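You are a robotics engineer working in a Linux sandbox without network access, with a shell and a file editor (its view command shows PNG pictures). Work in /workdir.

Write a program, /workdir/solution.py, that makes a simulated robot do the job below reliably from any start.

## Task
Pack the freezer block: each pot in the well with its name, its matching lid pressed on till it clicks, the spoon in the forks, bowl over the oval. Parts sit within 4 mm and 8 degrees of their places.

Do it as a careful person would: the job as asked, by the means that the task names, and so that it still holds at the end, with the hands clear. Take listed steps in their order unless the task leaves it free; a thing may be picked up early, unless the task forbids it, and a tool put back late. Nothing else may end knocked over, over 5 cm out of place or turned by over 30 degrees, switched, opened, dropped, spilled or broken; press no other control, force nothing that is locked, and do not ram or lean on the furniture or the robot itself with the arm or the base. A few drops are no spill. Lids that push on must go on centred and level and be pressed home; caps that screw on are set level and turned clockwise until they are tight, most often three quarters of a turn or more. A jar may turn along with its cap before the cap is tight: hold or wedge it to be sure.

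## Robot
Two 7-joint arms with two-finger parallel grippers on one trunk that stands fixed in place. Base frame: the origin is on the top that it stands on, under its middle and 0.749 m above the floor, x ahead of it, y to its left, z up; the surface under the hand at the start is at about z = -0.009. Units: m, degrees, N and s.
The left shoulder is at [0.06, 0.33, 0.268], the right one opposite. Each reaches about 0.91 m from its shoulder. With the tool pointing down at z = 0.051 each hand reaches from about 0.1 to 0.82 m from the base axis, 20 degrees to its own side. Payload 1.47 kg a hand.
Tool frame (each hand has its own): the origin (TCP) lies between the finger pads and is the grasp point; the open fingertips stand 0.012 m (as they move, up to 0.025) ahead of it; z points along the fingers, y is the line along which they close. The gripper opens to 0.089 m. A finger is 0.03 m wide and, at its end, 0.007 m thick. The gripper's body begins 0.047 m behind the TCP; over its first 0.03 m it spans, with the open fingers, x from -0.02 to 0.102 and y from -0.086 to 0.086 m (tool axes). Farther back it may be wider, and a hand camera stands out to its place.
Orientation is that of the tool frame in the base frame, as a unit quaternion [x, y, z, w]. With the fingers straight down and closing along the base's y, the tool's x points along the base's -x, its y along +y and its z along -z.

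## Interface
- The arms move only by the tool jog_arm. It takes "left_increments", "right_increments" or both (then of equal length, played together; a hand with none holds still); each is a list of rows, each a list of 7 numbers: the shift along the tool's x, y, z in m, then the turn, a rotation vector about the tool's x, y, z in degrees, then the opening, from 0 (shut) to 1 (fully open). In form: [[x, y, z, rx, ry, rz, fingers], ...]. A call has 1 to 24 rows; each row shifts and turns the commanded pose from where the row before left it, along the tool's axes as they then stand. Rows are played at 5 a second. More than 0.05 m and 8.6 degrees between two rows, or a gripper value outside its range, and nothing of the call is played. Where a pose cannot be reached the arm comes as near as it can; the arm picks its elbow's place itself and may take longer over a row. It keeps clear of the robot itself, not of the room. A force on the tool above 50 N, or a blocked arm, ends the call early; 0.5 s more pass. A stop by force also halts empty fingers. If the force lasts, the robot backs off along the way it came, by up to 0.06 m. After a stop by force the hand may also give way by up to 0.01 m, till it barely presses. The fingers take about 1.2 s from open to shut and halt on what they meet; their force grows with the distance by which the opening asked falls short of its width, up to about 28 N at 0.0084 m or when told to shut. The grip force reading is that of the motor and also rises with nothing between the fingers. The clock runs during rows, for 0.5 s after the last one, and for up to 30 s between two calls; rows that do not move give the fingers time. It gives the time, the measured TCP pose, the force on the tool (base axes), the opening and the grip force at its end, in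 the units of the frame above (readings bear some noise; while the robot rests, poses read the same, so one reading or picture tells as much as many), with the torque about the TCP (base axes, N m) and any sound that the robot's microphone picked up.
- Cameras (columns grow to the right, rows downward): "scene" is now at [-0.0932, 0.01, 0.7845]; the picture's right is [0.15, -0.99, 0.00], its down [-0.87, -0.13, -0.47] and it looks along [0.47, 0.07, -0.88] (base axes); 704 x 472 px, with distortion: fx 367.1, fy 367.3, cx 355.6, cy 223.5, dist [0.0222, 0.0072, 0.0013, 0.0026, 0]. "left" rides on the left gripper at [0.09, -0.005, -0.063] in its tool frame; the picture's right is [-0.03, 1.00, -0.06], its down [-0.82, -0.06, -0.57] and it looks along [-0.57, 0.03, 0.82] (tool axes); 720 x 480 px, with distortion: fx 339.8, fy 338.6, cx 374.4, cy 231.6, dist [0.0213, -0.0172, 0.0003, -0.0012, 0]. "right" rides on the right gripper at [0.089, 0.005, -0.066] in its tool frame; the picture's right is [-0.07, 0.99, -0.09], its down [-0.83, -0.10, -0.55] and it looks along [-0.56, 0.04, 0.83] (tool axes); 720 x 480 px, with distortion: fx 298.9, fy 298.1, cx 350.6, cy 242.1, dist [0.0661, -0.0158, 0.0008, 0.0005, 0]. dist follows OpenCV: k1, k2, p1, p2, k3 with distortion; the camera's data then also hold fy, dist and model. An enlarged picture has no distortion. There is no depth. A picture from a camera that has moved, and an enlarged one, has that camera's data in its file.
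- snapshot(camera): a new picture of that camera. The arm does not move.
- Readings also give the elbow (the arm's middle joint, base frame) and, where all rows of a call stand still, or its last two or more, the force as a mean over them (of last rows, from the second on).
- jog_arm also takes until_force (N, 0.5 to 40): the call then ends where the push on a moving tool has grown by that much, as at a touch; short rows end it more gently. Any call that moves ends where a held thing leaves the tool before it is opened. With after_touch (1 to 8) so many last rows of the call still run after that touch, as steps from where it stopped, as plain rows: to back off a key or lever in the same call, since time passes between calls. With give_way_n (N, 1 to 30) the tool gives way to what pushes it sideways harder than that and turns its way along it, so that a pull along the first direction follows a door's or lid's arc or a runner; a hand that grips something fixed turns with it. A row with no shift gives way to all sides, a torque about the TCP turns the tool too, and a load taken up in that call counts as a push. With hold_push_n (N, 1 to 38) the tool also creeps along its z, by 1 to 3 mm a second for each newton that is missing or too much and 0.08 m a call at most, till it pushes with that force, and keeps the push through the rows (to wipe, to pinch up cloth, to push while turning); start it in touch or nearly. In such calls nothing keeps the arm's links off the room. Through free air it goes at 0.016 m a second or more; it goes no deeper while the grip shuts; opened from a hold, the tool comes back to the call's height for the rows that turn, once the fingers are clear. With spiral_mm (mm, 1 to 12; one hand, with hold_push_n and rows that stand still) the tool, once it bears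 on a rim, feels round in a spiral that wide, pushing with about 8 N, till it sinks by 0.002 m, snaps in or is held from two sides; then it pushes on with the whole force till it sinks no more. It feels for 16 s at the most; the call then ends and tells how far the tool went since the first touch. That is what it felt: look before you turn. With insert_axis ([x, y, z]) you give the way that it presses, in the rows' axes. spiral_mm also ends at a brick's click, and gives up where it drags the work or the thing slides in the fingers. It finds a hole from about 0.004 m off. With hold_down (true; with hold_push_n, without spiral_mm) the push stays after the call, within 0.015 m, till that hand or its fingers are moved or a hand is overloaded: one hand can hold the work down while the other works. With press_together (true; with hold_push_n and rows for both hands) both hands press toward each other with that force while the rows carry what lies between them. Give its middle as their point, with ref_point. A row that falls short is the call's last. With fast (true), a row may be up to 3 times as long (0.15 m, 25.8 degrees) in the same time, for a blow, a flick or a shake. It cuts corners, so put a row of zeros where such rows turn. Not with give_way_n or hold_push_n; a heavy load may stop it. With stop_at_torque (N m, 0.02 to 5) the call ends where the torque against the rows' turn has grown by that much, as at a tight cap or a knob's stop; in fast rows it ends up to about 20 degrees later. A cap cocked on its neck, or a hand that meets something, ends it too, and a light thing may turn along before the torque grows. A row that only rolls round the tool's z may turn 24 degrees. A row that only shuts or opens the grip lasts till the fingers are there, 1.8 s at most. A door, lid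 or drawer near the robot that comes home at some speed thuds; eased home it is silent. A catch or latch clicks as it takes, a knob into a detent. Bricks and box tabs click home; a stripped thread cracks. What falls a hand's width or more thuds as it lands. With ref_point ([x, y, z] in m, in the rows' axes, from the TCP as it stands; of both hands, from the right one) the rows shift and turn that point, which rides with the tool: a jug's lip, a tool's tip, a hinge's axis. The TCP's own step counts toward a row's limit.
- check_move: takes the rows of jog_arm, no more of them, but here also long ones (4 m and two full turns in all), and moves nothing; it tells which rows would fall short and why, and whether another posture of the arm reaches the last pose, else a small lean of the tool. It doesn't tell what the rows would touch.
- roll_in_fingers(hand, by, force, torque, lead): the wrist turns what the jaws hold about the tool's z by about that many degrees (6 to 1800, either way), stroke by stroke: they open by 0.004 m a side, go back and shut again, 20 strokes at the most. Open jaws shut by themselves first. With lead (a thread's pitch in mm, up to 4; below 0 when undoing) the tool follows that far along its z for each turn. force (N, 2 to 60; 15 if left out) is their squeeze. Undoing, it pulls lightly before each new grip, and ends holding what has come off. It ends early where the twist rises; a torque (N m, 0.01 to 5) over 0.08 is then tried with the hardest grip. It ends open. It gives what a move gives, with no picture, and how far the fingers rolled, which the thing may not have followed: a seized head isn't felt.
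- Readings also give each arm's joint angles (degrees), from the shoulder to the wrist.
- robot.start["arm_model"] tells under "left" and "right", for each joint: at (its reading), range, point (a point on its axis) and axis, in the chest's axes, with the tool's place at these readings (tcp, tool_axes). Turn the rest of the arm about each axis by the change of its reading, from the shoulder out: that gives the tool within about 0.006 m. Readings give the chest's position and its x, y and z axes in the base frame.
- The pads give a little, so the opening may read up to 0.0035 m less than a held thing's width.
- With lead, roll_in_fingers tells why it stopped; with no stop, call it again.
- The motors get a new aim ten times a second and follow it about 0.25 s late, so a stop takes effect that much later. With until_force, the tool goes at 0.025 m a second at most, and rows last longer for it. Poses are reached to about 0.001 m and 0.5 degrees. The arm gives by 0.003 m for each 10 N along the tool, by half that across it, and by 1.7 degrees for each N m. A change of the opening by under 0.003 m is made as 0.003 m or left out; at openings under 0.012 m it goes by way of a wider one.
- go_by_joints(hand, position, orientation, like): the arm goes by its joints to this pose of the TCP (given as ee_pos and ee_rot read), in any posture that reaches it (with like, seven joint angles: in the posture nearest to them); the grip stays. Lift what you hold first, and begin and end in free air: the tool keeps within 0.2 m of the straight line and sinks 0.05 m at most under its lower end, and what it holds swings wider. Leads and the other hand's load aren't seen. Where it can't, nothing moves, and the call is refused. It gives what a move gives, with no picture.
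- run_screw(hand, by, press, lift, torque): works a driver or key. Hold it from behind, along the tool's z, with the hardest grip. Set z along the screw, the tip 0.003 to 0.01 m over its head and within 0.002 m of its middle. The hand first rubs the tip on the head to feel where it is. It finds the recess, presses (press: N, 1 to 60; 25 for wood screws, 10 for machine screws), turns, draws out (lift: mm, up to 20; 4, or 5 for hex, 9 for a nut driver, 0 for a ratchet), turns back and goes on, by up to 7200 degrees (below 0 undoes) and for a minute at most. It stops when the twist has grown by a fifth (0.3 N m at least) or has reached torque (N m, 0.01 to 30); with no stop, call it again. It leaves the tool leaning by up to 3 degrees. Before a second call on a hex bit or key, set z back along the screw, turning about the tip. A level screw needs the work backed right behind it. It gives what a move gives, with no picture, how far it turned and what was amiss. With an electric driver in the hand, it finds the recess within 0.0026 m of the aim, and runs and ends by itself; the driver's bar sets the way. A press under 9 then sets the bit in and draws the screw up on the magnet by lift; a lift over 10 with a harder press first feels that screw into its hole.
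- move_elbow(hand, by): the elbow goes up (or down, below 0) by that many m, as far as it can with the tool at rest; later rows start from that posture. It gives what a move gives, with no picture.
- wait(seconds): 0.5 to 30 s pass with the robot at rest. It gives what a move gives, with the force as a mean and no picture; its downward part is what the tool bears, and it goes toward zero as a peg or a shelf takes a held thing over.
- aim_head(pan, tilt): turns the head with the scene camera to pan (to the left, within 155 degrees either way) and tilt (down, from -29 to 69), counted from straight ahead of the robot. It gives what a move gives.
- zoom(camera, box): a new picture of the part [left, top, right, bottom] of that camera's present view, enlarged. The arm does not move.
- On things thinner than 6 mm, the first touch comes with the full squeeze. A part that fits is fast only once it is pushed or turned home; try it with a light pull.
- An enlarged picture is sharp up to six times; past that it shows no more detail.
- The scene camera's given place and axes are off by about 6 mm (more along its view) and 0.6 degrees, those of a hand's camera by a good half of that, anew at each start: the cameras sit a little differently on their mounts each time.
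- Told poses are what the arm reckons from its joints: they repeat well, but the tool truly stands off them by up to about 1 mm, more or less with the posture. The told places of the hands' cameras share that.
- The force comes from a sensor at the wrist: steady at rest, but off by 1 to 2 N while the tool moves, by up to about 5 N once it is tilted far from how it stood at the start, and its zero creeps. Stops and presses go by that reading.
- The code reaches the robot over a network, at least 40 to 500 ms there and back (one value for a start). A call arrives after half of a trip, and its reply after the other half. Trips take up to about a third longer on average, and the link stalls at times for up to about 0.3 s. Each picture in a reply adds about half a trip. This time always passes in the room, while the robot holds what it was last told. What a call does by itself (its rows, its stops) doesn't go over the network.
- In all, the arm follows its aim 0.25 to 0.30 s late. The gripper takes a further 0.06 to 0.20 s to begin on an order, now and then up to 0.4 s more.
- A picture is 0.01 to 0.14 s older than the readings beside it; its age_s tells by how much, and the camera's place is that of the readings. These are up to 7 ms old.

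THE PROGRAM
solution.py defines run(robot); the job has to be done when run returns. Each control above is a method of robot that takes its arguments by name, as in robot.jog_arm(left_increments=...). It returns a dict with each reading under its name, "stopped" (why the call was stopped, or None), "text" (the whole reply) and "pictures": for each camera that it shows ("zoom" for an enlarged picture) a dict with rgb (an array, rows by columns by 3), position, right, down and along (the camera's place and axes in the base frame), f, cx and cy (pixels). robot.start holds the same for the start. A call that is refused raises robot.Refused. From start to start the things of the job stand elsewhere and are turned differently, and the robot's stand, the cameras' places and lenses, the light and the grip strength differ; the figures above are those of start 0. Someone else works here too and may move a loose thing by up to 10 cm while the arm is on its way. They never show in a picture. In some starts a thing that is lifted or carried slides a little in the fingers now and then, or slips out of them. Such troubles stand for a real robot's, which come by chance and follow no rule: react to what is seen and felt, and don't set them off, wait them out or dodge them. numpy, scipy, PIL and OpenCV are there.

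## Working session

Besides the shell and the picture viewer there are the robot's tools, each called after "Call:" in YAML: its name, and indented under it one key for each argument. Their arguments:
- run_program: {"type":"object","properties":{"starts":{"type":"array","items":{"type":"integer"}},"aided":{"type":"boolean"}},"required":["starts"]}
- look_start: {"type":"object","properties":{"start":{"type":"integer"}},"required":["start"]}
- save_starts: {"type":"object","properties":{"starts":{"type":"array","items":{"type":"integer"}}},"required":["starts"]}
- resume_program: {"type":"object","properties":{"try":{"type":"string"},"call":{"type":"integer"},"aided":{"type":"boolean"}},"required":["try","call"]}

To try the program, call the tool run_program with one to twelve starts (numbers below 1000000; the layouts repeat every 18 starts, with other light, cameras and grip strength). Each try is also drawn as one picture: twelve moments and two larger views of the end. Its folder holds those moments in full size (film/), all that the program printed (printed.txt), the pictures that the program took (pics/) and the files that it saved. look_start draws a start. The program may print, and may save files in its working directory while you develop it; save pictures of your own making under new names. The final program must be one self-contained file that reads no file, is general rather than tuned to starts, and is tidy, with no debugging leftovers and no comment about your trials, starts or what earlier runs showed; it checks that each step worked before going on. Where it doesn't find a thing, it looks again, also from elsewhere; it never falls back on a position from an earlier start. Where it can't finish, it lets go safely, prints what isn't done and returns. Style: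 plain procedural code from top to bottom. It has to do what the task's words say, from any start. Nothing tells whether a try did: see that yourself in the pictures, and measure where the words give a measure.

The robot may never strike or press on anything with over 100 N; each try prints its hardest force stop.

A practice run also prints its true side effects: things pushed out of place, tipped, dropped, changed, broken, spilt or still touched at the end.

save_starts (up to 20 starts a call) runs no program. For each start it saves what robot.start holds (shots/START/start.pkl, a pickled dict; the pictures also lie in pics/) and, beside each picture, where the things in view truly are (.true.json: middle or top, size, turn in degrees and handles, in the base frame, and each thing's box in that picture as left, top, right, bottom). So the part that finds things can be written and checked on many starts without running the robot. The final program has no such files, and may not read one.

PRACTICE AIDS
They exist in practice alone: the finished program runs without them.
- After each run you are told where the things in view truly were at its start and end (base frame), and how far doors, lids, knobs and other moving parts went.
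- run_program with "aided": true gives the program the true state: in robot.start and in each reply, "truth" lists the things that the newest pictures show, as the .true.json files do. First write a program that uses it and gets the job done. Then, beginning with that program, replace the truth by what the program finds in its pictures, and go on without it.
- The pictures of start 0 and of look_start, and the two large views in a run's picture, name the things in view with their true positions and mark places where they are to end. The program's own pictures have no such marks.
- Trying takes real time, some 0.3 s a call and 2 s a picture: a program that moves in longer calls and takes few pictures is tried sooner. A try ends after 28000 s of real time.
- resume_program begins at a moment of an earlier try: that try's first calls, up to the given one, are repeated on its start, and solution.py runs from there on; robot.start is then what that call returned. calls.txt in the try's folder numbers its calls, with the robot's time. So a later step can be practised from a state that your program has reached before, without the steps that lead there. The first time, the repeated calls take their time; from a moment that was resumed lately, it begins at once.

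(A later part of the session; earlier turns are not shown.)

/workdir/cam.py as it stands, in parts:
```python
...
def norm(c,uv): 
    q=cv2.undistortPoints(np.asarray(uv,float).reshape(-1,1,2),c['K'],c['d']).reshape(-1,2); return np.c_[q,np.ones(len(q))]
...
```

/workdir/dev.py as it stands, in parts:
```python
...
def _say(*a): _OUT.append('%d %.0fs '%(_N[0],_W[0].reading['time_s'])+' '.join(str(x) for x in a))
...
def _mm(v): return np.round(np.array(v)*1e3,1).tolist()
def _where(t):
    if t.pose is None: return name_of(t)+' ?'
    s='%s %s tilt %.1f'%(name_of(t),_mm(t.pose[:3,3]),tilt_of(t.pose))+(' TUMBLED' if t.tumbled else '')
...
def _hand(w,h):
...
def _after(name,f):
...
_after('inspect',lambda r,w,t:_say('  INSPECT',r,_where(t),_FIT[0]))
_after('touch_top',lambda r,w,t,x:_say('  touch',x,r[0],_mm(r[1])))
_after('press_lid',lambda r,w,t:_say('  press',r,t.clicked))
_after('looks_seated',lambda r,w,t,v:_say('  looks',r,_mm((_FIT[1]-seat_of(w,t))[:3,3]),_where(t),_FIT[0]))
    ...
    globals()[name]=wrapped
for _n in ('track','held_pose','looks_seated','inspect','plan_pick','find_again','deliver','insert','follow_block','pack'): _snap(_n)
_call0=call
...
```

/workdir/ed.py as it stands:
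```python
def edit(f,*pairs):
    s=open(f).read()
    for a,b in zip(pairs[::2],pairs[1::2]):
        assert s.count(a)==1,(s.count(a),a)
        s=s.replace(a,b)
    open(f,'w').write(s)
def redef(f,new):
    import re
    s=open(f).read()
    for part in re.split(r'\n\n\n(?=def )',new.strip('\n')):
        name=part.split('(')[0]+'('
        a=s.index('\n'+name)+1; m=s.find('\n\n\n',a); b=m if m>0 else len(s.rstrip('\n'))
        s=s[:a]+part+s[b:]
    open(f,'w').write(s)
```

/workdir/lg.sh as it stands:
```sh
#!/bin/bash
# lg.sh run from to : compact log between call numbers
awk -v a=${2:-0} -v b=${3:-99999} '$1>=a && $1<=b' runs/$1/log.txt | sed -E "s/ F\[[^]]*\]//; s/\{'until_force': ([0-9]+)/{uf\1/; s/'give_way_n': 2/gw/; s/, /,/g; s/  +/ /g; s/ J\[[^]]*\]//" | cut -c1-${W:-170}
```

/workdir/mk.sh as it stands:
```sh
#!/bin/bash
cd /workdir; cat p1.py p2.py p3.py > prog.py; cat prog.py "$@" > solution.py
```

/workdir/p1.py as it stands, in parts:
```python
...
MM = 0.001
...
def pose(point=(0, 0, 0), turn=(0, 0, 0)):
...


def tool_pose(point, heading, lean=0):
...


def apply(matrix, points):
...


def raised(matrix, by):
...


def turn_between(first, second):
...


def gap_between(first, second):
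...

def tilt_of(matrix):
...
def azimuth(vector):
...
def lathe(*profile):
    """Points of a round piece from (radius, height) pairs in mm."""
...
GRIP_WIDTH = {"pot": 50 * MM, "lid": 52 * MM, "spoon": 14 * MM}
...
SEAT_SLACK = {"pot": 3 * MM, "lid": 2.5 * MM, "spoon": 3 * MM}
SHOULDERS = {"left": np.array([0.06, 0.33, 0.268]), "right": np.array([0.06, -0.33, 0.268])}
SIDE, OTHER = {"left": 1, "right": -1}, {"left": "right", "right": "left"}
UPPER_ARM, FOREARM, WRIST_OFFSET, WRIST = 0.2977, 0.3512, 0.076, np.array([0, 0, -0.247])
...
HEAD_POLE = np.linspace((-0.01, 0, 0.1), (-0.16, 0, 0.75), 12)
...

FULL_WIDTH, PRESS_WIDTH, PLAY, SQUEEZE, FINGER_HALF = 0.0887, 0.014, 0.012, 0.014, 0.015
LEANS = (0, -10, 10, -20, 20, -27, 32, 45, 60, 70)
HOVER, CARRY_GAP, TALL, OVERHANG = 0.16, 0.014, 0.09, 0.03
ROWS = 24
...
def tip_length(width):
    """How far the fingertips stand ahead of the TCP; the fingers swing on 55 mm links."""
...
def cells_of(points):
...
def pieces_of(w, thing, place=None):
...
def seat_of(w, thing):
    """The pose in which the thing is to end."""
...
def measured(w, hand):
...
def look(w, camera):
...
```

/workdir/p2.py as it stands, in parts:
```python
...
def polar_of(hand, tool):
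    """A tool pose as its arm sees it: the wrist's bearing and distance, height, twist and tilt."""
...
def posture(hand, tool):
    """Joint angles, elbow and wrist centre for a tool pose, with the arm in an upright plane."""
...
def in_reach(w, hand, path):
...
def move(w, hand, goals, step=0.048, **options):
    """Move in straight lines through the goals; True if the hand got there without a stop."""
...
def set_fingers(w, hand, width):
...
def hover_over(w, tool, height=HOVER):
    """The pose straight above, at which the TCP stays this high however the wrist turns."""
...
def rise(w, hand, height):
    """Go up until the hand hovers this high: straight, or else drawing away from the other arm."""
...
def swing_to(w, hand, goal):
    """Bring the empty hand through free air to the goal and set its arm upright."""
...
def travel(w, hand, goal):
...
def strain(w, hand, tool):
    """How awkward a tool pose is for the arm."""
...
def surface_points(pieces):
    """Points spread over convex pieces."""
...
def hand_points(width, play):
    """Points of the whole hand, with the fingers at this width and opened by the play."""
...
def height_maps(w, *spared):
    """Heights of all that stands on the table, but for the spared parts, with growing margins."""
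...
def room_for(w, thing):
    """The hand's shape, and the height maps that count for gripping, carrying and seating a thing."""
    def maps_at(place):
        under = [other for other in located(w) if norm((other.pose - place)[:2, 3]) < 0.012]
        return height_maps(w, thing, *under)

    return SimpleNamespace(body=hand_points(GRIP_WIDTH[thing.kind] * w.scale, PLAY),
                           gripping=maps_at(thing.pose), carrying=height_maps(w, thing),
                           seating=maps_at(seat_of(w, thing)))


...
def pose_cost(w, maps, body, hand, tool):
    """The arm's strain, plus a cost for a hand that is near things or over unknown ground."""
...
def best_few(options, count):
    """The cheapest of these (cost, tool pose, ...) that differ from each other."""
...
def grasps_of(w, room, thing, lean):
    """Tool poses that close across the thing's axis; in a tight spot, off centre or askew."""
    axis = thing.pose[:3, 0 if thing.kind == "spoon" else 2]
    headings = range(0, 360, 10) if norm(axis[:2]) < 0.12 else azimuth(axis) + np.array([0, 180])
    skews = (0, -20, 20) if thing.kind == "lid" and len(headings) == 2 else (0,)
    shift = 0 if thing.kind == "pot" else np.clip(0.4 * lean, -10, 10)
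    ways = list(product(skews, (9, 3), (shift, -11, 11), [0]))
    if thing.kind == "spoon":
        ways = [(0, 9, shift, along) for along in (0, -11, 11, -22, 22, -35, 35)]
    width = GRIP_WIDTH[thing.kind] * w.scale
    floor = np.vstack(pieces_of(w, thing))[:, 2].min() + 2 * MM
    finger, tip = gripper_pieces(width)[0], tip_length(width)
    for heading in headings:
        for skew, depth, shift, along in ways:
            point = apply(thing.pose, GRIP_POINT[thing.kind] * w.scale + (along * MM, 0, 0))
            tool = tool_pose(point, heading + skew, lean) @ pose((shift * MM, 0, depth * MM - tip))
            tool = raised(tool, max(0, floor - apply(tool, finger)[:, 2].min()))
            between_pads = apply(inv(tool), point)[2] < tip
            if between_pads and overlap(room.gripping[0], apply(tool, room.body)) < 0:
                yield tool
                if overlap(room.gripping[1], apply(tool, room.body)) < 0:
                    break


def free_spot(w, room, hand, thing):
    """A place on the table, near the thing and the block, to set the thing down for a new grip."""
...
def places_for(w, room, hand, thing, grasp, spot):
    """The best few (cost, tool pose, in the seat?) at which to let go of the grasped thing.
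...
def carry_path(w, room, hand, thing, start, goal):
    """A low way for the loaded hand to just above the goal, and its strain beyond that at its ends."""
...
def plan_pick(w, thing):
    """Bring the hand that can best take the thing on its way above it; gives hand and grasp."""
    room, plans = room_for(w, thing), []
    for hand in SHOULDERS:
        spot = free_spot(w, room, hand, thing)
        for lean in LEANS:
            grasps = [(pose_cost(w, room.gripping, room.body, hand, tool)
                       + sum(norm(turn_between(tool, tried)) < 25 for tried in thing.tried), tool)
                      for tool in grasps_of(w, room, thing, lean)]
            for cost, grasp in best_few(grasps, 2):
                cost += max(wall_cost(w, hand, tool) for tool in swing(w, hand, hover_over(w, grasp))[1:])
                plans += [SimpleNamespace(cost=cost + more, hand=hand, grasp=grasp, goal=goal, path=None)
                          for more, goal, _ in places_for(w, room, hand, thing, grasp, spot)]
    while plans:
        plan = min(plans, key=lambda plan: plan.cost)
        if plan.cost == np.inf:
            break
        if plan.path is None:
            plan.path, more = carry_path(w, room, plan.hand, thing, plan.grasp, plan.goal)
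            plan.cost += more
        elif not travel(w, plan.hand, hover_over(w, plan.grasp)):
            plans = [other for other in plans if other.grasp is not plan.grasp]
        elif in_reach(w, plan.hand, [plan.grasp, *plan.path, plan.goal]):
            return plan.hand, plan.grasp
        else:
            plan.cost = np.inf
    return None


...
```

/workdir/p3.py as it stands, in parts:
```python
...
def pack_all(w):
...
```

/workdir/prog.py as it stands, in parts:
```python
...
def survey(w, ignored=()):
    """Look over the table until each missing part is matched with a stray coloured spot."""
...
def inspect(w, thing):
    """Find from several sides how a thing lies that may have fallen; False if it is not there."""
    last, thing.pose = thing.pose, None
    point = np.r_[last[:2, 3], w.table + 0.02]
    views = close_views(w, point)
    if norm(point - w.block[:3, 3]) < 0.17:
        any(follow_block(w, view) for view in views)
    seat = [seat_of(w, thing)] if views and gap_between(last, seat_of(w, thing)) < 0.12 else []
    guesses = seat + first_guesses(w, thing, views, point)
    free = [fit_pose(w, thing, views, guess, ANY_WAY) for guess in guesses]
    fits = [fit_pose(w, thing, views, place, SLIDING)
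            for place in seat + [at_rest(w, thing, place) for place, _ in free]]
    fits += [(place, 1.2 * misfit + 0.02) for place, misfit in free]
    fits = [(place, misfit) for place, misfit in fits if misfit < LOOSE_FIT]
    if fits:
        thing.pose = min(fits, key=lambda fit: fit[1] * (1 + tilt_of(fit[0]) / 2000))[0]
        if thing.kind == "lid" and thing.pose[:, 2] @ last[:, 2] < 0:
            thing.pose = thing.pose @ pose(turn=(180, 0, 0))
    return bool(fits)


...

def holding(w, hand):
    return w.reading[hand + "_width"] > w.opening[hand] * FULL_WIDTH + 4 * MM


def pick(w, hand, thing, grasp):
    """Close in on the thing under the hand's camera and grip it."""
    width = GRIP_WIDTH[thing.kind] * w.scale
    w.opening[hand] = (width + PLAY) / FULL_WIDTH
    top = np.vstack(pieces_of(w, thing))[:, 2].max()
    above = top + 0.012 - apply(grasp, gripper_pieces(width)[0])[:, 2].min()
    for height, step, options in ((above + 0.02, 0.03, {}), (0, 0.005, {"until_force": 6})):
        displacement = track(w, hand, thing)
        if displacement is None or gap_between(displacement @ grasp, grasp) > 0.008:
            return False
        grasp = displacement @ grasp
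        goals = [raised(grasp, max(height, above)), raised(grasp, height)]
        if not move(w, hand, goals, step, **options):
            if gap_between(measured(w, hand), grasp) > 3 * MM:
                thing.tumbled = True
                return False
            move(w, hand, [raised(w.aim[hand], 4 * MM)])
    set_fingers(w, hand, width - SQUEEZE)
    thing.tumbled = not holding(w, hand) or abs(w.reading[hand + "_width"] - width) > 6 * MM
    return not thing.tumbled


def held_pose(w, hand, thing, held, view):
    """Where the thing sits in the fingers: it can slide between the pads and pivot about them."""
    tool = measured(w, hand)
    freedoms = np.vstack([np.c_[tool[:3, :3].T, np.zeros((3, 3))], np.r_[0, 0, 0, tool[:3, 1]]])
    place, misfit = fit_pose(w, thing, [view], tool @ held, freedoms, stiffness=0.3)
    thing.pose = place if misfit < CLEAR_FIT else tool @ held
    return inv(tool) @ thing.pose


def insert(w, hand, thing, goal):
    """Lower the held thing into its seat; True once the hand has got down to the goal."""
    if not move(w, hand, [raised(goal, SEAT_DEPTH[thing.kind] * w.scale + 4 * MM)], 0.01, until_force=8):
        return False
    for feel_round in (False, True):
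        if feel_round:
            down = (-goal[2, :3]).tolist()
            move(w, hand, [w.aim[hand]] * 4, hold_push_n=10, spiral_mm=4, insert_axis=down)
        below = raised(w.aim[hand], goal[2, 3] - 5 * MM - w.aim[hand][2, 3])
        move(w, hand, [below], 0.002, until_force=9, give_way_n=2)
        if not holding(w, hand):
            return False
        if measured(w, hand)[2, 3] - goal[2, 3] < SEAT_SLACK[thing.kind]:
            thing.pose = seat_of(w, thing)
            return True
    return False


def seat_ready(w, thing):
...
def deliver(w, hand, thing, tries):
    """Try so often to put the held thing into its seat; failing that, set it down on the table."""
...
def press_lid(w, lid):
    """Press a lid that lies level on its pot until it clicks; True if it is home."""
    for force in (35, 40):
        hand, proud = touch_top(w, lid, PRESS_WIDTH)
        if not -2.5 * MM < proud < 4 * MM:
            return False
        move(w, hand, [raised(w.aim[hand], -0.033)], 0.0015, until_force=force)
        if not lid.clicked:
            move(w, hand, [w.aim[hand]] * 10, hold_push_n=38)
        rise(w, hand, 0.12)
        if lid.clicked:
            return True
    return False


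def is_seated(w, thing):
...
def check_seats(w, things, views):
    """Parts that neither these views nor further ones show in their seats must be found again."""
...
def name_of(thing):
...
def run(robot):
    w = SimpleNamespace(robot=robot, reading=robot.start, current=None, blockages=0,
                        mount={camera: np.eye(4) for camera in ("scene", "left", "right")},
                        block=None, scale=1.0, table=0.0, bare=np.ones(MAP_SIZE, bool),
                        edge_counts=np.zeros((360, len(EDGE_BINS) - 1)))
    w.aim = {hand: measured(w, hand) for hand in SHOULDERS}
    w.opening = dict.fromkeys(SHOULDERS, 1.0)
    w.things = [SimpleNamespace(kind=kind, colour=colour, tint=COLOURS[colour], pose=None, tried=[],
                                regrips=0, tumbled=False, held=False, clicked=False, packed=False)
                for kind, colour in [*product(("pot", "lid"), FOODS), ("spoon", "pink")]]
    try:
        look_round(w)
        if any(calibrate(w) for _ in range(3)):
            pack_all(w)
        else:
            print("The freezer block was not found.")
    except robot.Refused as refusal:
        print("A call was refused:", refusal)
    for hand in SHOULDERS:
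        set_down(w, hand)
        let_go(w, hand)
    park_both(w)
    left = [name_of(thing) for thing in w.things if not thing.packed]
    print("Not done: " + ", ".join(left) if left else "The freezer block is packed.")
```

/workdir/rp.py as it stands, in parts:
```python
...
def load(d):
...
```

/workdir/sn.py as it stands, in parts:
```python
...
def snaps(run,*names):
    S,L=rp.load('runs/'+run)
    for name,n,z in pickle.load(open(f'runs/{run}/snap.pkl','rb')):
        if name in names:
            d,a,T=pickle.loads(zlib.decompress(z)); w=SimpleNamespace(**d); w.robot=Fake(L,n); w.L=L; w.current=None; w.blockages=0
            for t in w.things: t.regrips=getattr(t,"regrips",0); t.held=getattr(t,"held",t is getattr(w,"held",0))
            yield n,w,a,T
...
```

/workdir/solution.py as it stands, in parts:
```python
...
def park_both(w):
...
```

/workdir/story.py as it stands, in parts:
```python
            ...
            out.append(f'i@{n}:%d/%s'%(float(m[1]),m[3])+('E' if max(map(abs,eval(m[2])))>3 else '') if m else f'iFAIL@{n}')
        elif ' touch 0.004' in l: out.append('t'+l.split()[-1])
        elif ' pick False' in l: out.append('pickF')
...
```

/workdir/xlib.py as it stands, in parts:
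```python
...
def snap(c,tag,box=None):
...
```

```bash
cd /workdir && grep -h "  held .*spoon" runs/023*/log.txt | sed -E 's/.*change/change/; s/spoon \[[^]]*\]//' | cut -c1-130; W=190 ./lg.sh 023_start22 305 352 | grep -v "move True\|track"; W=190 ./lg.sh 023_start35 150 170| grep -v "move True\|track";  W=190 ./lg.sh 023_start31 335 345| grep -v "move True\|track"
```

```text
change [1.3, 0.4, -0.1] 0.5  tilt 0.5 err [0.2, -1.0, -0.2] truetilt 0 yawerr 0.4 0.06
change [0.8, 0.4, 0.2] 0.7  tilt 0.8 err [0.1, -0.1, -0.2] truetilt 0 yawerr -0.2 0.15
change [0.0, 0.0, 0.0] 0.0  tilt 0.1 err [-1.2, 4.4, 0.2] truetilt 0 yawerr 0.2 0.39
change [0.6, 0.0, -2.2] 0.1  tilt 8.2 err [-0.7, 0.7, 2.6] truetilt 8 yawerr 0.1 0.08
change [0.4, 0.4, -1.6] 1.2  tilt 1.4 err [-0.1, -0.4, 2.1] truetilt 0 yawerr -0.1 0.04
change [0.3, -0.0, -1.7] 0.1  tilt 0.2 err [0.2, -0.7, 2.1] truetilt 0 yawerr 0.3 0.05
change [0.5, -0.2, -0.2] 0.3  tilt 4.0 err [0.3, 0.4, 1.3] truetilt 4 yawerr -0.1 0.03
change [0.5, -0.7, -0.8] 1.0  tilt 0.7 err [-0.3, 0.3, 0.3] truetilt 0 yawerr -0.2 0.03
change [0.1, 0.3, 0.2] 0.5  tilt 0.4 err [2.5, -1.1, 0.4] truetilt 0 yawerr -0.4 0.15
change [0.1, 1.0, -0.3] 1.2  tilt 1.2 err [0.0, -1.0, 0.4] truetilt 0 yawerr 0.2 0.03
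change [0.9, -0.5, -1.2] 0.5  tilt 0.5 err [0.2, 0.7, 1.2] truetilt 0 yawerr 0.6 0.03
306 531s move False {uf9,gw} left [181.0,109.3,72.0] w55.5 off [-0.3,-0.7,8.2]
308 550s move False {uf9,gw} left [180.9,107.7,71.4] w55.5 off [0.0,0.4,7.6]
308 550s insert False off seat [0.5,-1.4,2.6]
311 552s held [5.8,-0.1,15.4] change [-0.3,0.3,-1.1] 1.1 pumpkin lid [183.4,107.0,73.7] tilt 1.0 err [-0.6,0.0,2.7] truetilt 1 0.01
311 552s block True [241.9,28.4,18.5] -80.99
313 556s move False {uf9,gw} left [181.0,108.7,71.4] w55.5 off [0.6,-0.8,8.8]
315 575s move False {uf9,gw} left [179.2,109.2,70.6] w55.1 off [0.9,-1.1,8.0]
315 575s insert False off seat [-1.3,-0.3,3.0]
318 577s held [5.5,0.1,14.9] change [-0.3,0.2,-0.5] 0.8 pumpkin lid [183.1,108.4,72.8] tilt 0.7 err [0.1,0.4,2.8] truetilt 1 0.01
318 577s block True [241.6,28.2,18.5] -80.99
320 581s move False {uf9,gw} left [180.3,109.3,70.6] w55.1 off [0.1,-0.4,8.7]
322 600s move False {uf9,gw} left [180.5,111.7,70.7] w55.1 off [-0.1,-1.0,8.8]
322 600s insert False off seat [0.1,2.3,3.8]
325 605s held [5.4,-0.1,14.6] change [-0.1,-0.2,-0.3] 0.7 pumpkin lid [416.1,146.6,13.9] tilt 0.8 err [-0.9,0.6,2.9] truetilt 0 0.01
326 608s move False {uf4} left [413.2,148.2,17.3] w55.1 off [0.4,0.4,10.6]
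336 624s INSPECT True pumpkin lid [416.1,147.0,-1.2] tilt 0.0 TUMBLED err [-0.9,1.0,-0.2] truetilt 0 0.03
342 637s move False {uf3} left [416.8,146.4,29.7] w0.0 off [0.7,-0.6,13.6]
342 637s touch 0.004 left -0.4
346 646s PLAN pumpkin lid ('right',[53.25,0.6,0.02,-3.25,0.0,0.0,-0.0])
351 655s pick True right [416.1,146.4,16.3] w55.9
154 216s pick True right [229.4,245.9,44.8] w53.2
156 218s move False {uf4} right [229.4,245.5,44.8] w53.2 off [-0.0,-0.1,53.7]
169 241s INSPECT True lentil pot [229.4,245.8,15.8] tilt 0.0 TUMBLED err [0.4,0.8,-0.2] truetilt 0 0.06
339 503s pick True left [38.5,-130.5,24.9] w51.3
341 505s move False {uf4} left [38.5,-130.7,24.7] w51.3 off [0.1,-0.1,26.9]
```

```bash
cd /workdir && export OMP_NUM_THREADS=1 OPENBLAS_NUM_THREADS=1; python3 - <<'EOF'
import glob,re,numpy as np
Z={'pot':[],'lid':[],'spo':[]};P=[]
for f in glob.glob('runs/023*/log.txt'):
    k=None
    for l in open(f):
        if 'PLAN' in l: k='pot' if ' pot' in l else 'lid' if ' lid' in l else 'spo'
        if ' insert ' in l: Z[k].append((round(eval(l.split('seat')[1])[2],1),'True' in l))
        if 'touch 0.014' in l: P.append(float(l.split()[-1]))
for k in Z: print(k,np.percentile([z for z,t in Z[k] if t],[0,10,50,90,100]),[z for z,t in Z[k] if not t])
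print('proud',np.percentile(P,[0,10,50,90,100]))
EOF
grep -c spiral runs/023*/log.txt | cut -d_ -f2 | tr '\n' ' '; grep -h adjust runs/023_start22/log.txt | tail -1
cat > t9.py <<'EOF'
from sn import *
for run,N in (('023_start35',154),('023_start31',339)):
    n,w,a,T=[s for s in snaps(run,'deliver') if s[0]==N][0]; hand,t,_=a
    room=room_for(w,t)
    for c,goal,ins in places_for(w,room,hand,t,w.aim[hand],free_spot(w,room,hand,t)):
        path,cost=carry_path(w,room,hand,t,w.aim[hand],goal); print(round(c,1),ins,round(cost,1),np.round([strain(w,hand,p) for p in [w.aim[hand]]+path[:5]],1))
    fl=apply(w.aim[hand],WRIST); print(norm((fl-SHOULDERS[OTHER[hand]])[:2]),posture(hand,w.aim[hand]).span,[x[0] for x in w.L[N:N+3]])
EOF
python3 t9.py
```

```text
pot [-2.   -1.12  0.3   1.82  2.6 ] []
lid [-1.5  -0.2   1.1   1.74  2.4 ] [2.6, 3.0, 3.8]
spo [-0.7  -0.43  0.55  1.53  2.7 ] []
proud [-1.   -0.12  0.8   1.7   2.1 ]
start19/log.txt:7 start21/log.txt:5 start22/log.txt:6 start25/log.txt:2 start30/log.txt:2 start31/log.txt:0 start32/log.txt:2 start33/log.txt:2 start34/log.txt:6 start35/log.txt:0 37 53s adjust 10 srrrrlllll [0.1, 0.12, 0.2, 0.15, 0.18, 0.13, 0.13, 0.1, 0.15, 0.11] [240.9, 30.2, 18.5] 1.0942 table -7.8 [-0.008, 0.032] {'scene': [-0.5, -3.8, -5.6], 'left': [0.8, 1.7, 0.6], 'right': [0.2, 2.0, 7.0]}
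0.1 True inf [inf inf 0.9 0.2 0.1 0.1]
1.1 True inf [inf inf 0.9 0.2 0.1 0.1]
1.3 True inf [inf inf 0.9 0.2 0.1 0.1]
10.2 False inf [inf inf 1.2 0.5 0.2]
10.4 False inf [inf inf 1.6 1.3 1.  0.8]
10.5 False inf [inf inf 1.7 1.4 1.2 1. ]
0.18953404810152946 0.5244646865810974 ['snapshot', 'jog_arm', 'jog_arm']
1.3 True inf [3.9 2.9 1.1 1.1 1.1 1.2]
1.6 True inf [3.9 2.9 1.1 1.1 1.1 1. ]
3.2 True inf [3.9 2.9 1.1 1.2 1.3 1.4]
0.19293841758097668 0.39482221138445805 ['snapshot', 'jog_arm', 'jog_arm']
```

```bash
cd /workdir && export OMP_NUM_THREADS=1 OPENBLAS_NUM_THREADS=1; cat > e1.py <<'EOF'
from ed import *
redef('p2.py','''
def ramp(value, easy, limit):
    """A cost that is 0 up to `easy` and 1 at `limit`, high just beyond that and then infinite."""
    share = max(0, (value - easy) / (limit - easy))
    return share ** 2 if share <= 1 else 20 if share < 1.08 else np.inf
''')
EOF
python3 e1.py; ./mk.sh dev.py; python3 t9.py | cut -c1-40; python3 - <<'EOF'
import glob,re,numpy as np
for f in glob.glob('runs/023*/log.txt'):
    k=None; z=[]
    for l in open(f):
        if 'PLAN' in l: k='pot' if ' pot' in l else 'lid' if ' lid' in l else 'spo'; h=l.split("('")[-1][0]
        if '  held ' in l: z=[]; e=re.search(r'err (\[.*?\])',l)[1]
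        if 'give_way' in l or 'spiral' in l and ' move ' in l: z.append(np.array(eval(re.search(r'(left|right) (\[.*?\])',l)[2])))
        if ' insert ' in l and len(z)>1:
            o=np.array(eval(l.split('seat')[1])); print(f[14:16],h,k,'first %.1f'%(o[2]+z[0][2]-z[-1][2]),'end',o,'held err',e)
EOF
```

```text
0.1 True 0.0 [40.  40.   0.9  0.2  0.1  
1.1 True 0.0 [40.  40.   0.9  0.2  0.1  
1.3 True 0.0 [40.  40.   0.9  0.2  0.1  
10.2 False 0.0 [40.  40.   1.2  0.5  0.2
10.4 False 0.0 [40.  40.   1.6  1.3  1. 
10.5 False 0.0 [40.  40.   1.7  1.4  1.2
0.18953404810152946 0.5244646865810974 [
1.3 True inf [3.9 2.9 1.1 1.1 1.1 1.2]
1.6 True inf [3.9 2.9 1.1 1.1 1.1 1. ]
3.2 True inf [3.9 2.9 1.1 1.2 1.3 1.4]
0.19293841758097668 0.39482221138445805 
25 r pot first 11.9 end [ 0.1 -1.2  0.6] held err [-0.3, -0.3, 0.7]
25 l pot first 12.5 end [-0.6  1.1  0.8] held err [-0.6, -0.3, 0.6]
21 l pot first 11.1 end [-0.4  1.2 -1.7] held err [2.6, 1.5, -1.6]
21 r pot first 11.3 end [-0.3 -0.9 -0.8] held err [-0.3, -0.7, -0.3]
21 l pot first 12.6 end [-1.5  0.9 -1.9] held err [0.7, 2.0, -1.9]
21 l pot first 11.4 end [-1.3  2.6 -1.4] held err [3.4, 0.7, -1.3]
21 l pot first 12.3 end [-0.7  1.5 -2. ] held err [2.3, 0.7, -2.0]
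22 l lid first 2.8 end [0.3 1.  1.2] held err [-1.9, 1.8, 2.1]
22 l lid first 3.3 end [ 0.8 -3.1  1.4] held err [-0.1, 0.5, 2.6]
22 l lid first 3.2 end [ 0.5 -1.4  2.6] held err [-0.5, 1.0, 2.6]
22 l lid first 3.8 end [-1.3 -0.3  3. ] held err [-0.6, 0.0, 2.7]
22 l lid first 3.7 end [0.1 2.3 3.8] held err [0.1, 0.4, 2.8]
22 r lid first 2.6 end [1.1 0.4 0.4] held err [0.3, 0.3, 1.5]
34 r pot first 11.7 end [-1.3 -1.2 -0.4] held err [-1.7, -1.5, -0.1]
34 l pot first 10.9 end [-1.8  0.5 -0.8] held err [-0.2, 0.6, -0.3]
34 l pot first 12.0 end [-0.9  1.3 -0.2] held err [-0.2, 0.1, 0.2]
34 r pot first 11.5 end [-1.5 -1.9 -1.2] held err [-0.7, -2.2, -0.7]
34 l pot first 13.1 end [-0.5  1.9 -0.4] held err [-0.6, 1.0, -0.6]
34 r lid first 2.9 end [-0.8 -2.5 -0.9] held err [-1.4, -0.6, -0.6]
19 r pot first 11.6 end [-1.1 -1.7 -0.9] held err [-0.2, -0.8, -1.5]
19 l pot first 10.1 end [-0.7  0.2 -1.9] held err [-0.2, 1.5, -1.7]
19 l pot first 10.0 end [-0.9  0.4 -1.1] held err [0.5, 0.9, -0.7]
19 l pot first 10.3 end [-0.9  1.5 -1.1] held err [0.5, 0.3, -1.3]
19 l pot first 10.1 end [-2.  -0.9 -0.4] held err [-0.1, 1.3, -1.4]
19 l pot first 10.3 end [-0.4  1.5 -0.8] held err [0.5, 0.9, -0.7]
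19 l lid first 4.2 end [-2.8  2.6 -0.3] held err [0.1, 2.2, -0.5]
33 l pot first 11.9 end [-3.1 -1.2  1.1] held err [-0.6, 0.9, 2.0]
33 l pot first 11.6 end [-1.7 -1.1  0.6] held err [-1.4, 1.3, 1.6]
30 l pot first 13.1 end [-1.5 -1.2  1.8] held err [-0.7, 0.0, 2.0]
30 l lid first 4.6 end [-1.4  3.3 -1.4] held err [0.7, 1.7, 0.4]
32 l pot first 12.3 end [-3.9  0.7  0.5] held err [-0.7, -0.3, -0.1]
32 l pot first 12.6 end [-0.7  2.7  0.9] held err [0.9, 0.7, 1.0]
```

```bash
cd /workdir && export OMP_NUM_THREADS=1 OPENBLAS_NUM_THREADS=1; cat > t9.py <<'EOF'
from sn import *
for run,N in (('023_start31',339),):
    n,w,a,T=[s for s in snaps(run,'deliver') if s[0]==N][0]; hand,t,_=a
    room=room_for(w,t); print(free_spot(w,room,hand,t))
    for c,goal,ins in places_for(w,room,hand,t,w.aim[hand],free_spot(w,room,hand,t))[:1]:
        path,cost=carry_path(w,room,hand,t,w.aim[hand],goal)
        for p in path:
            arm=posture(hand,p); fl=apply(p,WRIST); fa=np.vstack([np.linspace(arm.elbow, arm.wrist, 6), fl])
            print(p[:3,3],round(strain(w,hand,p),1),round(norm((fl-SHOULDERS[OTHER[hand]])[:2]),3),round(norm(fa[:, None] - HEAD_POLE, axis=-1).min(),3))
EOF
python3 t9.py; W=150 ./lg.sh 023_start31 328 340 | grep PLAN
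```

```text
[-0.07 -0.14 -0.  ]
[ 0.04 -0.13  0.34] 2.9 0.193 0.192
[ 0.04 -0.02  0.34] 1.1 0.309 0.203
[ 0.06 -0.05  0.34] 1.1 0.277 0.21
[ 0.08 -0.09  0.33] 1.1 0.247 0.218
[ 0.1  -0.09  0.31] 1.2 0.255 0.228
[ 0.12 -0.09  0.12] 1.1 0.261 0.2
[ 0.14 -0.1   0.09] 1.1 0.262 0.203
[ 0.15 -0.11  0.09] 1.1 0.265 0.216
[ 0.17 -0.12  0.09] 1.1 0.268 0.228
[ 0.19 -0.14  0.09] 1.1 0.266 0.238
[ 0.19 -0.15  0.09] 1.2 0.255 0.239
[ 0.19 -0.17  0.09] 1.2 0.242 0.238
334 495s PLAN beetroot lid ('left',[-87.41,0.47,0.02,77.41,0.0,-10.0,0.0])
```

```bash
cd /workdir && export OMP_NUM_THREADS=1 OPENBLAS_NUM_THREADS=1; grep -n "PLAN.*None" runs/022*/log.txt | cut -c1-90; cat > t10.py <<'EOF'
from sn import *
import sys,time
prog.travel=lambda *a:True; prog.in_reach=lambda *a:True
for run in sys.argv[1:]:
    bad=[int(l.split()[0]) for l in open(f'runs/{run}/log.txt') if 'PLAN' in l and 'None' in l]
    S=list(snaps(run,'plan_pick')); seen=set()
    for N in bad:
        n,w,(t,),T=[s for s in S if s[0]<=N][-1]
        key=(name_of(t),tuple(np.round(t.pose[:2,3],2)))
        if key in seen: continue
        seen.add(key); t0=time.time(); r=plan_pick(w,t); ob=inv(w.block)@t.pose
        print(run,n,name_of(t),ob[:3,3]/w.scale*1e3,'yaw',round(azimuth(ob[:,0])),'tilt',round(tilt_of(t.pose)),'pitch',round(t.pose[2,0],2),r and (r[0],polar_of(*r)),round(time.time()-t0))
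EOF
python3 t10.py 022_start{7,4,12}
```

```text
runs/022_start12/log.txt:203:386 662s PLAN tomato lid None
runs/022_start12/log.txt:615:1328 2492s PLAN spoon None
runs/022_start12/log.txt:622:1332 2502s PLAN tomato lid None
runs/022_start12/log.txt:980:2205 4278s PLAN spoon None
runs/022_start12/log.txt:987:2209 4282s PLAN tomato lid None
runs/022_start12/log.txt:1167:2652 5130s PLAN spoon None
runs/022_start4/log.txt:550:1153 1997s PLAN lentil lid None
runs/022_start4/log.txt:560:1177 2037s PLAN spoon None
runs/022_start4/log.txt:913:1989 3582s PLAN lentil lid None
runs/022_start4/log.txt:915:1989 3582s PLAN spoon None
runs/022_start4/log.txt:1230:2748 5028s PLAN lentil lid None
runs/022_start4/log.txt:1232:2748 5028s PLAN spoon None
runs/022_start7/log.txt:275:428 683s PLAN pea lid None
runs/022_start7/log.txt:434:711 1161s PLAN spoon None
runs/022_start7/log.txt:443:714 1169s PLAN pea lid None
runs/022_start7/log.txt:445:714 1169s PLAN spoon None
runs/022_start7/log.txt:454:716 1169s PLAN pea lid None
runs/022_start7/log.txt:456:716 1169s PLAN spoon None
022_start7 428 tomato lid [-272.21  127.94  -18.  ] yaw -141 tilt 0 pitch 0.0 ('right', array([-25.45,   0.4 ,   0.02, -34.55,   0.  , -10.  ,   0.  ])) 1
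022_start7 711 spoon [   3.16 -148.63  -17.  ] yaw 15 tilt 0 pitch 0.0 ('right', array([ 58.94,   0.33,   0.02, 101.88,  -0.  , -27.  ,  -0.  ])) 1
022_start4 1153 spoon [429.26   7.15 -17.  ] yaw 71 tilt 0 pitch 0.0 ('right', array([-19.33,   0.3 ,   0.02,   9.27,   0.  ,   0.  ,  -0.  ])) 0
022_start4 1177 spoon [ 24.74 -74.27   8.89] yaw -2 tilt 0 pitch 0.0 None 0
022_start12 386 carrot lid [246.81 153.58 -18.  ] yaw 94 tilt 0 pitch 0.0 ('right', array([8.05, 0.37, 0.02, 1.95, 0.  , 0.  , 0.  ])) 2
022_start12 1328 spoon [ 23.12 -72.5    6.68] yaw -6 tilt 3 pitch -0.02 None 0
022_start12 1332 tomato lid [ 40.11 -11.8    9.13] yaw 91 tilt 180 pitch 0.0 None 1
```

```bash
cd /workdir && export OMP_NUM_THREADS=1 OPENBLAS_NUM_THREADS=1; cat > e1.py <<'EOF'
from ed import *
edit('p2.py','for along in (0, -11, 11, -22, 22, -35, 35)]','for along in sorted(range(-36, 37, 4), key=abs)]')
EOF
python3 e1.py; ./mk.sh dev.py; sed -i 's/^prog.travel=/prog.PLAY=float(sys.argv.pop(1)); prog.travel=/' t10.py; python3 t10.py .005 022_start{4,12} | grep " spoon"
```

```text
022_start4 1153 spoon [429.26   7.15 -17.  ] yaw 71 tilt 0 pitch 0.0 ('right', array([-19.33,   0.3 ,   0.02,   9.27,   0.  ,   0.  ,  -0.  ])) 0
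022_start4 1177 spoon [ 24.74 -74.27   8.89] yaw -2 tilt 0 pitch 0.0 ('right', array([ 75.87,   0.4 ,   0.05,  21.19,   0.  , -20.  ,   0.  ])) 1
022_start12 1328 spoon [ 23.12 -72.5    6.68] yaw -6 tilt 3 pitch -0.02 ('left', array([-75.84,   0.52,   0.05, -20.88,   0.  , -27.  ,   0.  ])) 1
```

```bash
cd /workdir && export OMP_NUM_THREADS=1 OPENBLAS_NUM_THREADS=1; cat > e1.py <<'EOF'
from ed import *
edit('p1.py','FULL_WIDTH, PRESS_WIDTH, PLAY, SQUEEZE, FINGER_HALF = 0.0887, 0.014, 0.012, 0.014, 0.015',
'''FULL_WIDTH, PRESS_WIDTH, SPREAD_WIDTH, FINGER_HALF = 0.0887, 0.014, 0.034, 0.015
PLAY, TIGHT_PLAY, SQUEEZE = 0.012, 0.005, 0.014''')
edit('p2.py','hand_points(GRIP_WIDTH[thing.kind] * w.scale, PLAY)','hand_points(GRIP_WIDTH[thing.kind] * w.scale, w.play)',
'for tried in thing.tried), tool)','for tried in thing.tried) ** 2, tool)')
edit('p3.py','''        if thing.kind == "lid" and thing.pose[:, 2] @ last[:, 2] < 0:''','''        if thing.kind == "lid" and tilt_of(thing.pose) > 90:''',
'(width + PLAY) / FULL_WIDTH','(width + w.play) / FULL_WIDTH',
'< SEAT_SLACK[thing.kind]:','< SEAT_SLACK[thing.kind] + feel_round * 1.5 * MM:',
'current=None, blockages=0,','current=None, blockages=0, play=PLAY,',
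'regrips=0, tumbled=False,','regrips=0, tumbled=False, unfelt=False,',
'''def held_pose(''','''def hand_over(w, giver, lid):
    """Turn a lid over by passing it to the other hand, tips to tips; gives the hand that has it."""
    holder, taker, width = giver, OTHER[giver], GRIP_WIDTH["lid"] * w.scale
    held = {giver: pose((0, 0, tip_length(SPREAD_WIDTH))),
            taker: pose((0, 0, tip_length(width) - 4 * MM), (180, 0, 0))}
    meeting = {hand: tool_pose((0.45, 0, w.table + HANDOVER), -90 * SIDE[hand], 90) @ pose(-held[hand][:3, 3])
               for hand in held}
    back = pose((0, 0, -0.07))
    if rise(w, giver, HANDOVER) and travel(w, giver, meeting[giver]) and holding(w, giver):
        set_fingers(w, taker, width + PLAY)
        if swing_to(w, taker, meeting[taker] @ back) and move(w, taker, [meeting[taker]], 0.005, until_force=6):
            set_fingers(w, taker, width - SQUEEZE)
        if holding(w, taker):
            set_fingers(w, giver, PRESS_WIDTH)
            holder = taker
        move(w, OTHER[holder], [w.aim[OTHER[holder]] @ back], 0.01)
        spot = free_spot(w, room_for(w, lid), holder, lid)
        travel(w, holder, raised(tool_pose(spot, azimuth(spot - SHOULDERS[holder])), HANDOVER))
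    lid.pose, lid.unfelt = measured(w, holder) @ held[holder], holder == giver
    lid.held, lid.tumbled = holding(w, holder), not holding(w, holder)
    return holder


def drag_clear(w, thing):
    """Draw a thing towards open space with the fingertips on its top; gives the hand, if any."""
    points = surface_points(pieces_of(w, thing))
    space = ndimage.distance_transform_edt(height_maps(w, thing)[0] < points[:, 2].min() + 5 * MM)
    step = max(lathe((25, 0)), key=lambda step: sum(
        np.tanh(space[cells_of(points + share * step)] / 8).sum() for share in (0.3, 0.6, 1)))
    hand = touch_top(w, thing, 0, LEANS[:6])[0]
    if hand:
        move(w, hand, [pose(step) @ w.aim[hand]], 0.002, hold_push_n=4)
        thing.pose, thing.tumbled = pose(step) @ thing.pose, True
    return hand


def take(w, thing):
    """Try to get hold of the thing, or else to free it; gives the hand that did so, if any."""
    if thing.unfelt and tilt_of(thing.pose) < 8:
        # A lid's outline is the same either way up, so the fingers spread to feel for its hollow.
        hand = touch_top(w, thing, 0, [0])[0]
        if hand:
            move(w, hand, [raised(w.aim[hand], 2 * MM)])
            set_fingers(w, hand, SPREAD_WIDTH)
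            thing.unfelt = False
            if holding(w, hand):
                return hand_over(w, hand, thing)
    for w.play in (PLAY, TIGHT_PLAY):
        plan = plan_pick(w, thing)
        if plan:
            hand, grasp = plan
            thing.tried.append(grasp)
            thing.held = pick(w, hand, thing, grasp)
            return hand
    return drag_clear(w, thing)


def held_pose(''')
edit('p1.py','HOVER, CARRY_GAP, TALL, OVERHANG = 0.16, 0.014,','HOVER, HANDOVER, CARRY_GAP, TALL, OVERHANG = 0.16, 0.22, 0.014,')
redef('p3.py','''
def touch_top(w, thing, width, leans):
    """Set the fingertips lightly on top of a thing; gives the hand and how proud the thing stands."""
    maps, body = room_for(w, thing).gripping, hand_points(width, 0)
    piece, options = pieces_of(w, thing)[-1], []
    top = np.r_[piece.mean(0)[:2], piece[:, 2].max()]
    for hand, heading, lean in product(SHOULDERS, range(0, 360, 15), leans):
        tool = tool_pose(top, heading, lean) @ pose((np.sign(lean) * FINGER_HALF, 0, -tip_length(width)))
        way = 3 * gap_between(tool, w.aim[hand]) + norm(turn_between(tool, w.aim[hand])) / 40
        options.append((pose_cost(w, maps, body, hand, tool) + way + abs(lean) / 5, tool, hand))
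    for _, tool, hand in best_few(options, 8):
        above = raised(tool, 0.04)
        near = gap_between(above, w.aim[hand]) < 0.03 and norm(turn_between(tool, w.aim[hand])) < 45
        if (near or travel(w, hand, hover_over(w, tool))) and in_reach(w, hand, [above, tool]):
            set_fingers(w, hand, width)
            move(w, hand, [above], 0.02)
            move(w, hand, [raised(tool, 0.012)], 0.005, until_force=6)
            move(w, hand, [raised(tool, -0.014)], 0.0015, until_force=3)
            return hand, (measured(w, hand) - tool)[2, 3]
    return None, np.inf


def find_again(w, thing):
    """Look for a thing that was moved or has fallen, first nearby and then all over the table."""
    found, ignored = thing.pose is not None and inspect(w, thing), []
    while not found and len(ignored) < 4:
        survey(w, ignored)
        if thing.pose is None:
            break
        ignored.append(SimpleNamespace(kind=thing.kind, pose=thing.pose))
        found = not thing.tumbled or inspect(w, thing)
    thing.unfelt = thing.tumbled and thing.kind == "lid"
    thing.tumbled = thing.tumbled and not found
    return found


def squeeze_of(w, hand):
    """How much wider than asked the fingers stand; less than 0 where they spread in a hollow."""
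    return w.reading[hand + "_width"] - w.opening[hand] * FULL_WIDTH


def holding(w, hand):
    return abs(squeeze_of(w, hand)) > 4 * MM


def let_go(w, hand):
    if holding(w, hand):
        set_fingers(w, hand, w.reading[hand + "_width"] + np.sign(squeeze_of(w, hand)) * (w.play + MM))
    rise(w, hand, 0.12)


def pack(w, thing):
    """Bring one part into its seat, finding and gripping it anew as often as that takes."""
    w.current, failed_presses = thing, 0
    for _ in range(14):
        if (thing.pose is None or thing.tumbled) and not find_again(w, thing):
            return False
        if is_seated(w, thing):
            thing.pose = seat_of(w, thing)
            if thing.kind != "lid" or press_lid(w, thing) or thing.clicked:
                return True
            failed_presses += 1
            if failed_presses == 1:
                thing.tumbled = True
                continue
        latched = thing.kind == "lid" and thing.clicked
        hand = seat_ready(w, thing) and not latched and w.blockages < 4 and take(w, thing)
        if not hand:
            return False
        if thing.held:
            deliver(w, hand, thing, 0 if failed_presses > 1 or thing.unfelt else 3)
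            thing.held, failed_presses = False, 0
        let_go(w, hand)
        if not thing.tumbled and is_seated(w, thing):
            check_seats(w, [thing], [look(w, hand)])
    return False
'''.replace('''def squeeze_of(w, hand):
    """How much wider than asked the fingers stand; less than 0 where they spread in a hollow."""
    return w.reading[hand + "_width"] - w.opening[hand] * FULL_WIDTH


''',''))
edit('p3.py','def holding(','''def squeeze_of(w, hand):
    """How much wider than asked the fingers stand; less than 0 where they spread in a hollow."""
    return w.reading[hand + "_width"] - w.opening[hand] * FULL_WIDTH


def holding(''','touch_top(w, lid, PRESS_WIDTH)','touch_top(w, lid, PRESS_WIDTH, LEANS[:6])')
edit('dev.py',"lambda r,w,t,x:_say('  touch'","lambda r,w,t,x,l:_say('  touch'",
"_after('press_lid'","""_after('hand_over',lambda r,w,h,t:_say('  HANDOVER',h,r,t.held,_hand(w,r)))
_after('drag_clear',lambda r,w,t:_say('  DRAG',r,_where(t)))
_after('set_fingers',lambda r,w,h,x:(x==SPREAD_WIDTH or abs(tilt_of(w.aim[h])-90)<9) and _say('   fingers',_mm(x),_hand(w,h)))
_after('press_lid'""","'follow_block','pack')","'follow_block','pack','take')")
edit('story.py',"elif ' touch 0.004' in l","elif 'HANDOVER' in l or 'DRAG' in l: out.append('_'.join(l.split()[2:6])+'@'+n)\n        elif ' touch 0 ' in l")
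edit('sn.py','w.blockages=0','w.blockages=0; w.play=getattr(w,"play",prog.PLAY)')
EOF
python3 e1.py; ./mk.sh dev.py; python3 -m pyflakes prog.py 2>&1 | head; cat x10.py | head -30; grep -n "PLAN.*None\|INSPECT\|SPOILT" runs/022_start7/log.txt | sed -n 14,24p | cut -c1-150; head -3 runs/022_start7/calls.txt | cut -c1-200
```

```text
python3.13: No module named pyflakes
_CHEAT={'pea pot':180,'tomato pot':85,'pea lid':180,'spoon':150}
_fa=find_again
def _flip(t): t.pose=t.pose@pose(turn=(180,0,0))
def find_again(w,t):
    r=_fa(w,t); n=name_of(t)
    if r and n in _CHEAT:
        if _T[_tname(t)]['tilt']>=_CHEAT[n]-5 or t.regrips>3: del _CHEAT[n]; _say('SPOILT',_where(t)); t.regrips=0
        else: _flip(t)
    return r
_pack=pack
def pack(w,t):
    if name_of(t) in _CHEAT: _flip(t); return _pack(w,t)
    return False
239:357 552s   INSPECT True lentil pot [172.9, 50.9, 17.6] tilt 90.0 TUMBLED err [-0.1, -0.1, 0.6] truetilt 87 0.08
248:380 591s   INSPECT True lentil pot [173.0, 51.9, 15.8] tilt 0.0 TUMBLED err [-0.0, -0.1, 0.8] truetilt 0 0.08
269:413 656s SPOILT pea lid 73
271:422 669s   INSPECT True pea lid [279.6, -234.1, 25.6] tilt 6.4 TUMBLED err [0.6, -1.1, 3.6] truetilt 180 0.35
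275:428 683s PLAN pea lid None
282:443 708s SPOILT tomato lid 33
284:454 726s   INSPECT True tomato lid [307.1, -146.8, 27.0] tilt 7.9 TUMBLED err [0.1, 0.2, 1.0] truetilt 8 0.39
314:500 816s SPOILT carrot lid 60
316:509 829s   INSPECT True carrot lid [310.0, -333.1, 13.4] tilt 36.1 TUMBLED err [1.0, -0.1, 0.4] truetilt 37 0.22
342:546 886s SPOILT beetroot lid 35
344:561 910s   INSPECT True beetroot lid [152.0, -162.9, 38.3] tilt 41.9 TUMBLED err [-0.0, 0.1, 0.3] truetilt 42 0.32
1 0.1 s snapshot
2 0.3 s snapshot
3 0.4 s snapshot
```

```bash
cd /workdir && export OMP_NUM_THREADS=1 OPENBLAS_NUM_THREADS=1; cat > e1.py <<'EOF'
from ed import *
edit('p3.py','if thing.unfelt and tilt_of(thing.pose) < 8:','if thing.unfelt and tilt_of(thing.pose) < 15:','[raised(tool, -0.014)]','[raised(tool, -0.016)]')
EOF
python3 e1.py
cat > mkres.py <<'EOF'
"""mkres.py RUN N snapname [all]: builds solution.py that resumes pack() of the snapshot's thing; prints the call number for resume_program"""
import sys,pickle,zlib,base64,os,rp
run,N,name=sys.argv[1],int(sys.argv[2]),sys.argv[3]
_,n,z=[s for s in pickle.load(open(f'runs/{run}/snap.pkl','rb')) if s[0]==name and s[1]<=N][-1]
d,a,T=pickle.loads(zlib.decompress(z)); t=d['reading']['time_s']
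rows=[l.split() for l in open(f'runs/{run}/calls.txt')]
print(n,t,[' '.join(r) for r in rows if abs(float(r[1])-t)<1.2],[(x.kind,x.colour) for x in a if hasattr(x,'kind')])
open('x12.py','w').write('''

import base64 as _b64, zlib as _zl
def _run(robot):
    d,a,T=_pk.loads(_zl.decompress(_b64.b64decode(%r))); _T.update(T)
    w=SimpleNamespace(**d); w.robot=robot; w.reading=robot.start; _W[0]=w; w.play=PLAY
    for t in w.things: t.unfelt=getattr(t,'unfelt',False)
    t=[x for x in a if hasattr(x,'kind')][0]; t.tumbled=True; t.packed=pack(w,t)
    if %r: pack_all(w)
    park_both(w)
'''%(base64.b64encode(zlib.compress(zlib.decompress(z),9)),len(sys.argv)>4))
os.system('./mk.sh dev.py x12.py')
EOF
python3 mkres.py 022_start7 420 find_again
```

```text
414 657.5 ['414 657.5 s jog_arm'] [('lid', 'green')]
```

Call:
resume_program:
  try: "022_start7"
  call: 414
  aided: true

```text
start 7: the program ran to its end; ended at 743 s after 67 calls; force stops 0; side effects: none; picture: runs/024_start7/film.png
truly, at the start (base frame, m): freezer block middle [0.266, -0.197, 0.011], turned 147.0 degrees; carrot pot middle [0.221, 0.063, 0.015], turned -51.0 degrees; pea pot middle [0.469, 0.074, 0.015], turned 152.0 degrees; beetroot pot middle [0.153, 0.033, 0.015], turned 145.0 degrees; pumpkin pot middle [0.381, -0.009, 0.015], turned 56.0 degrees; tomato pot middle [0.221, 0.19, 0.015], turned -75.0 degrees; lentil pot middle [0.409, 0.187, 0.015], turned 11.0 degrees; weaning spoon middle [0.518, -0.581, -0.001], turned 127.0 degrees; orange pot lid middle [0.379, -0.642, -0.002], turned -101.0 degrees; green pot lid middle [0.473, -0.148, -0.002], turned 58.0 degrees; purple pot lid middle [0.568, -0.283, -0.002], turned -104.0 degrees; red pot lid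 middle [0.396, -0.463, -0.002], turned 94.0 degrees; brown pot lid middle [0.61, -0.431, -0.002], turned -168.0 degrees
truly, at the end (base frame, m): freezer block middle [0.254, -0.19, 0.011], turned 147.0 degrees; carrot pot middle [0.286, -0.286, 0.023], turned -52.0 degrees; pea pot middle [0.22, -0.242, 0.023], turned 93.0 degrees; beetroot pot middle [0.154, -0.198, 0.023], turned 133.0 degrees; pumpkin pot middle [0.33, -0.217, 0.023], turned 33.0 degrees; tomato pot middle [0.264, -0.173, 0.023], turned -121.0 degrees; lentil pot middle [0.198, -0.129, 0.023], turned 0.0 degrees; weaning spoon middle [0.518, -0.581, -0.001], turned 127.0 degrees; orange pot lid middle [0.379, -0.642, -0.002], turned -101.0 degrees; green pot lid middle [0.22, -0.242, 0.046], turned 66.0 degrees; purple pot lid middle [0.568, -0.283, -0.002], turned -104.0 degrees; yellow pot lid middle [0.164, -0.473, -0.002], turned 65.0 degrees; red pot lid middle [0.396, -0.463, -0.002], turned 94.0 degrees; brown pot lid middle [0.61, -0.431, -0.002], turned -168.0 degrees
calls 67 cpu 9
```

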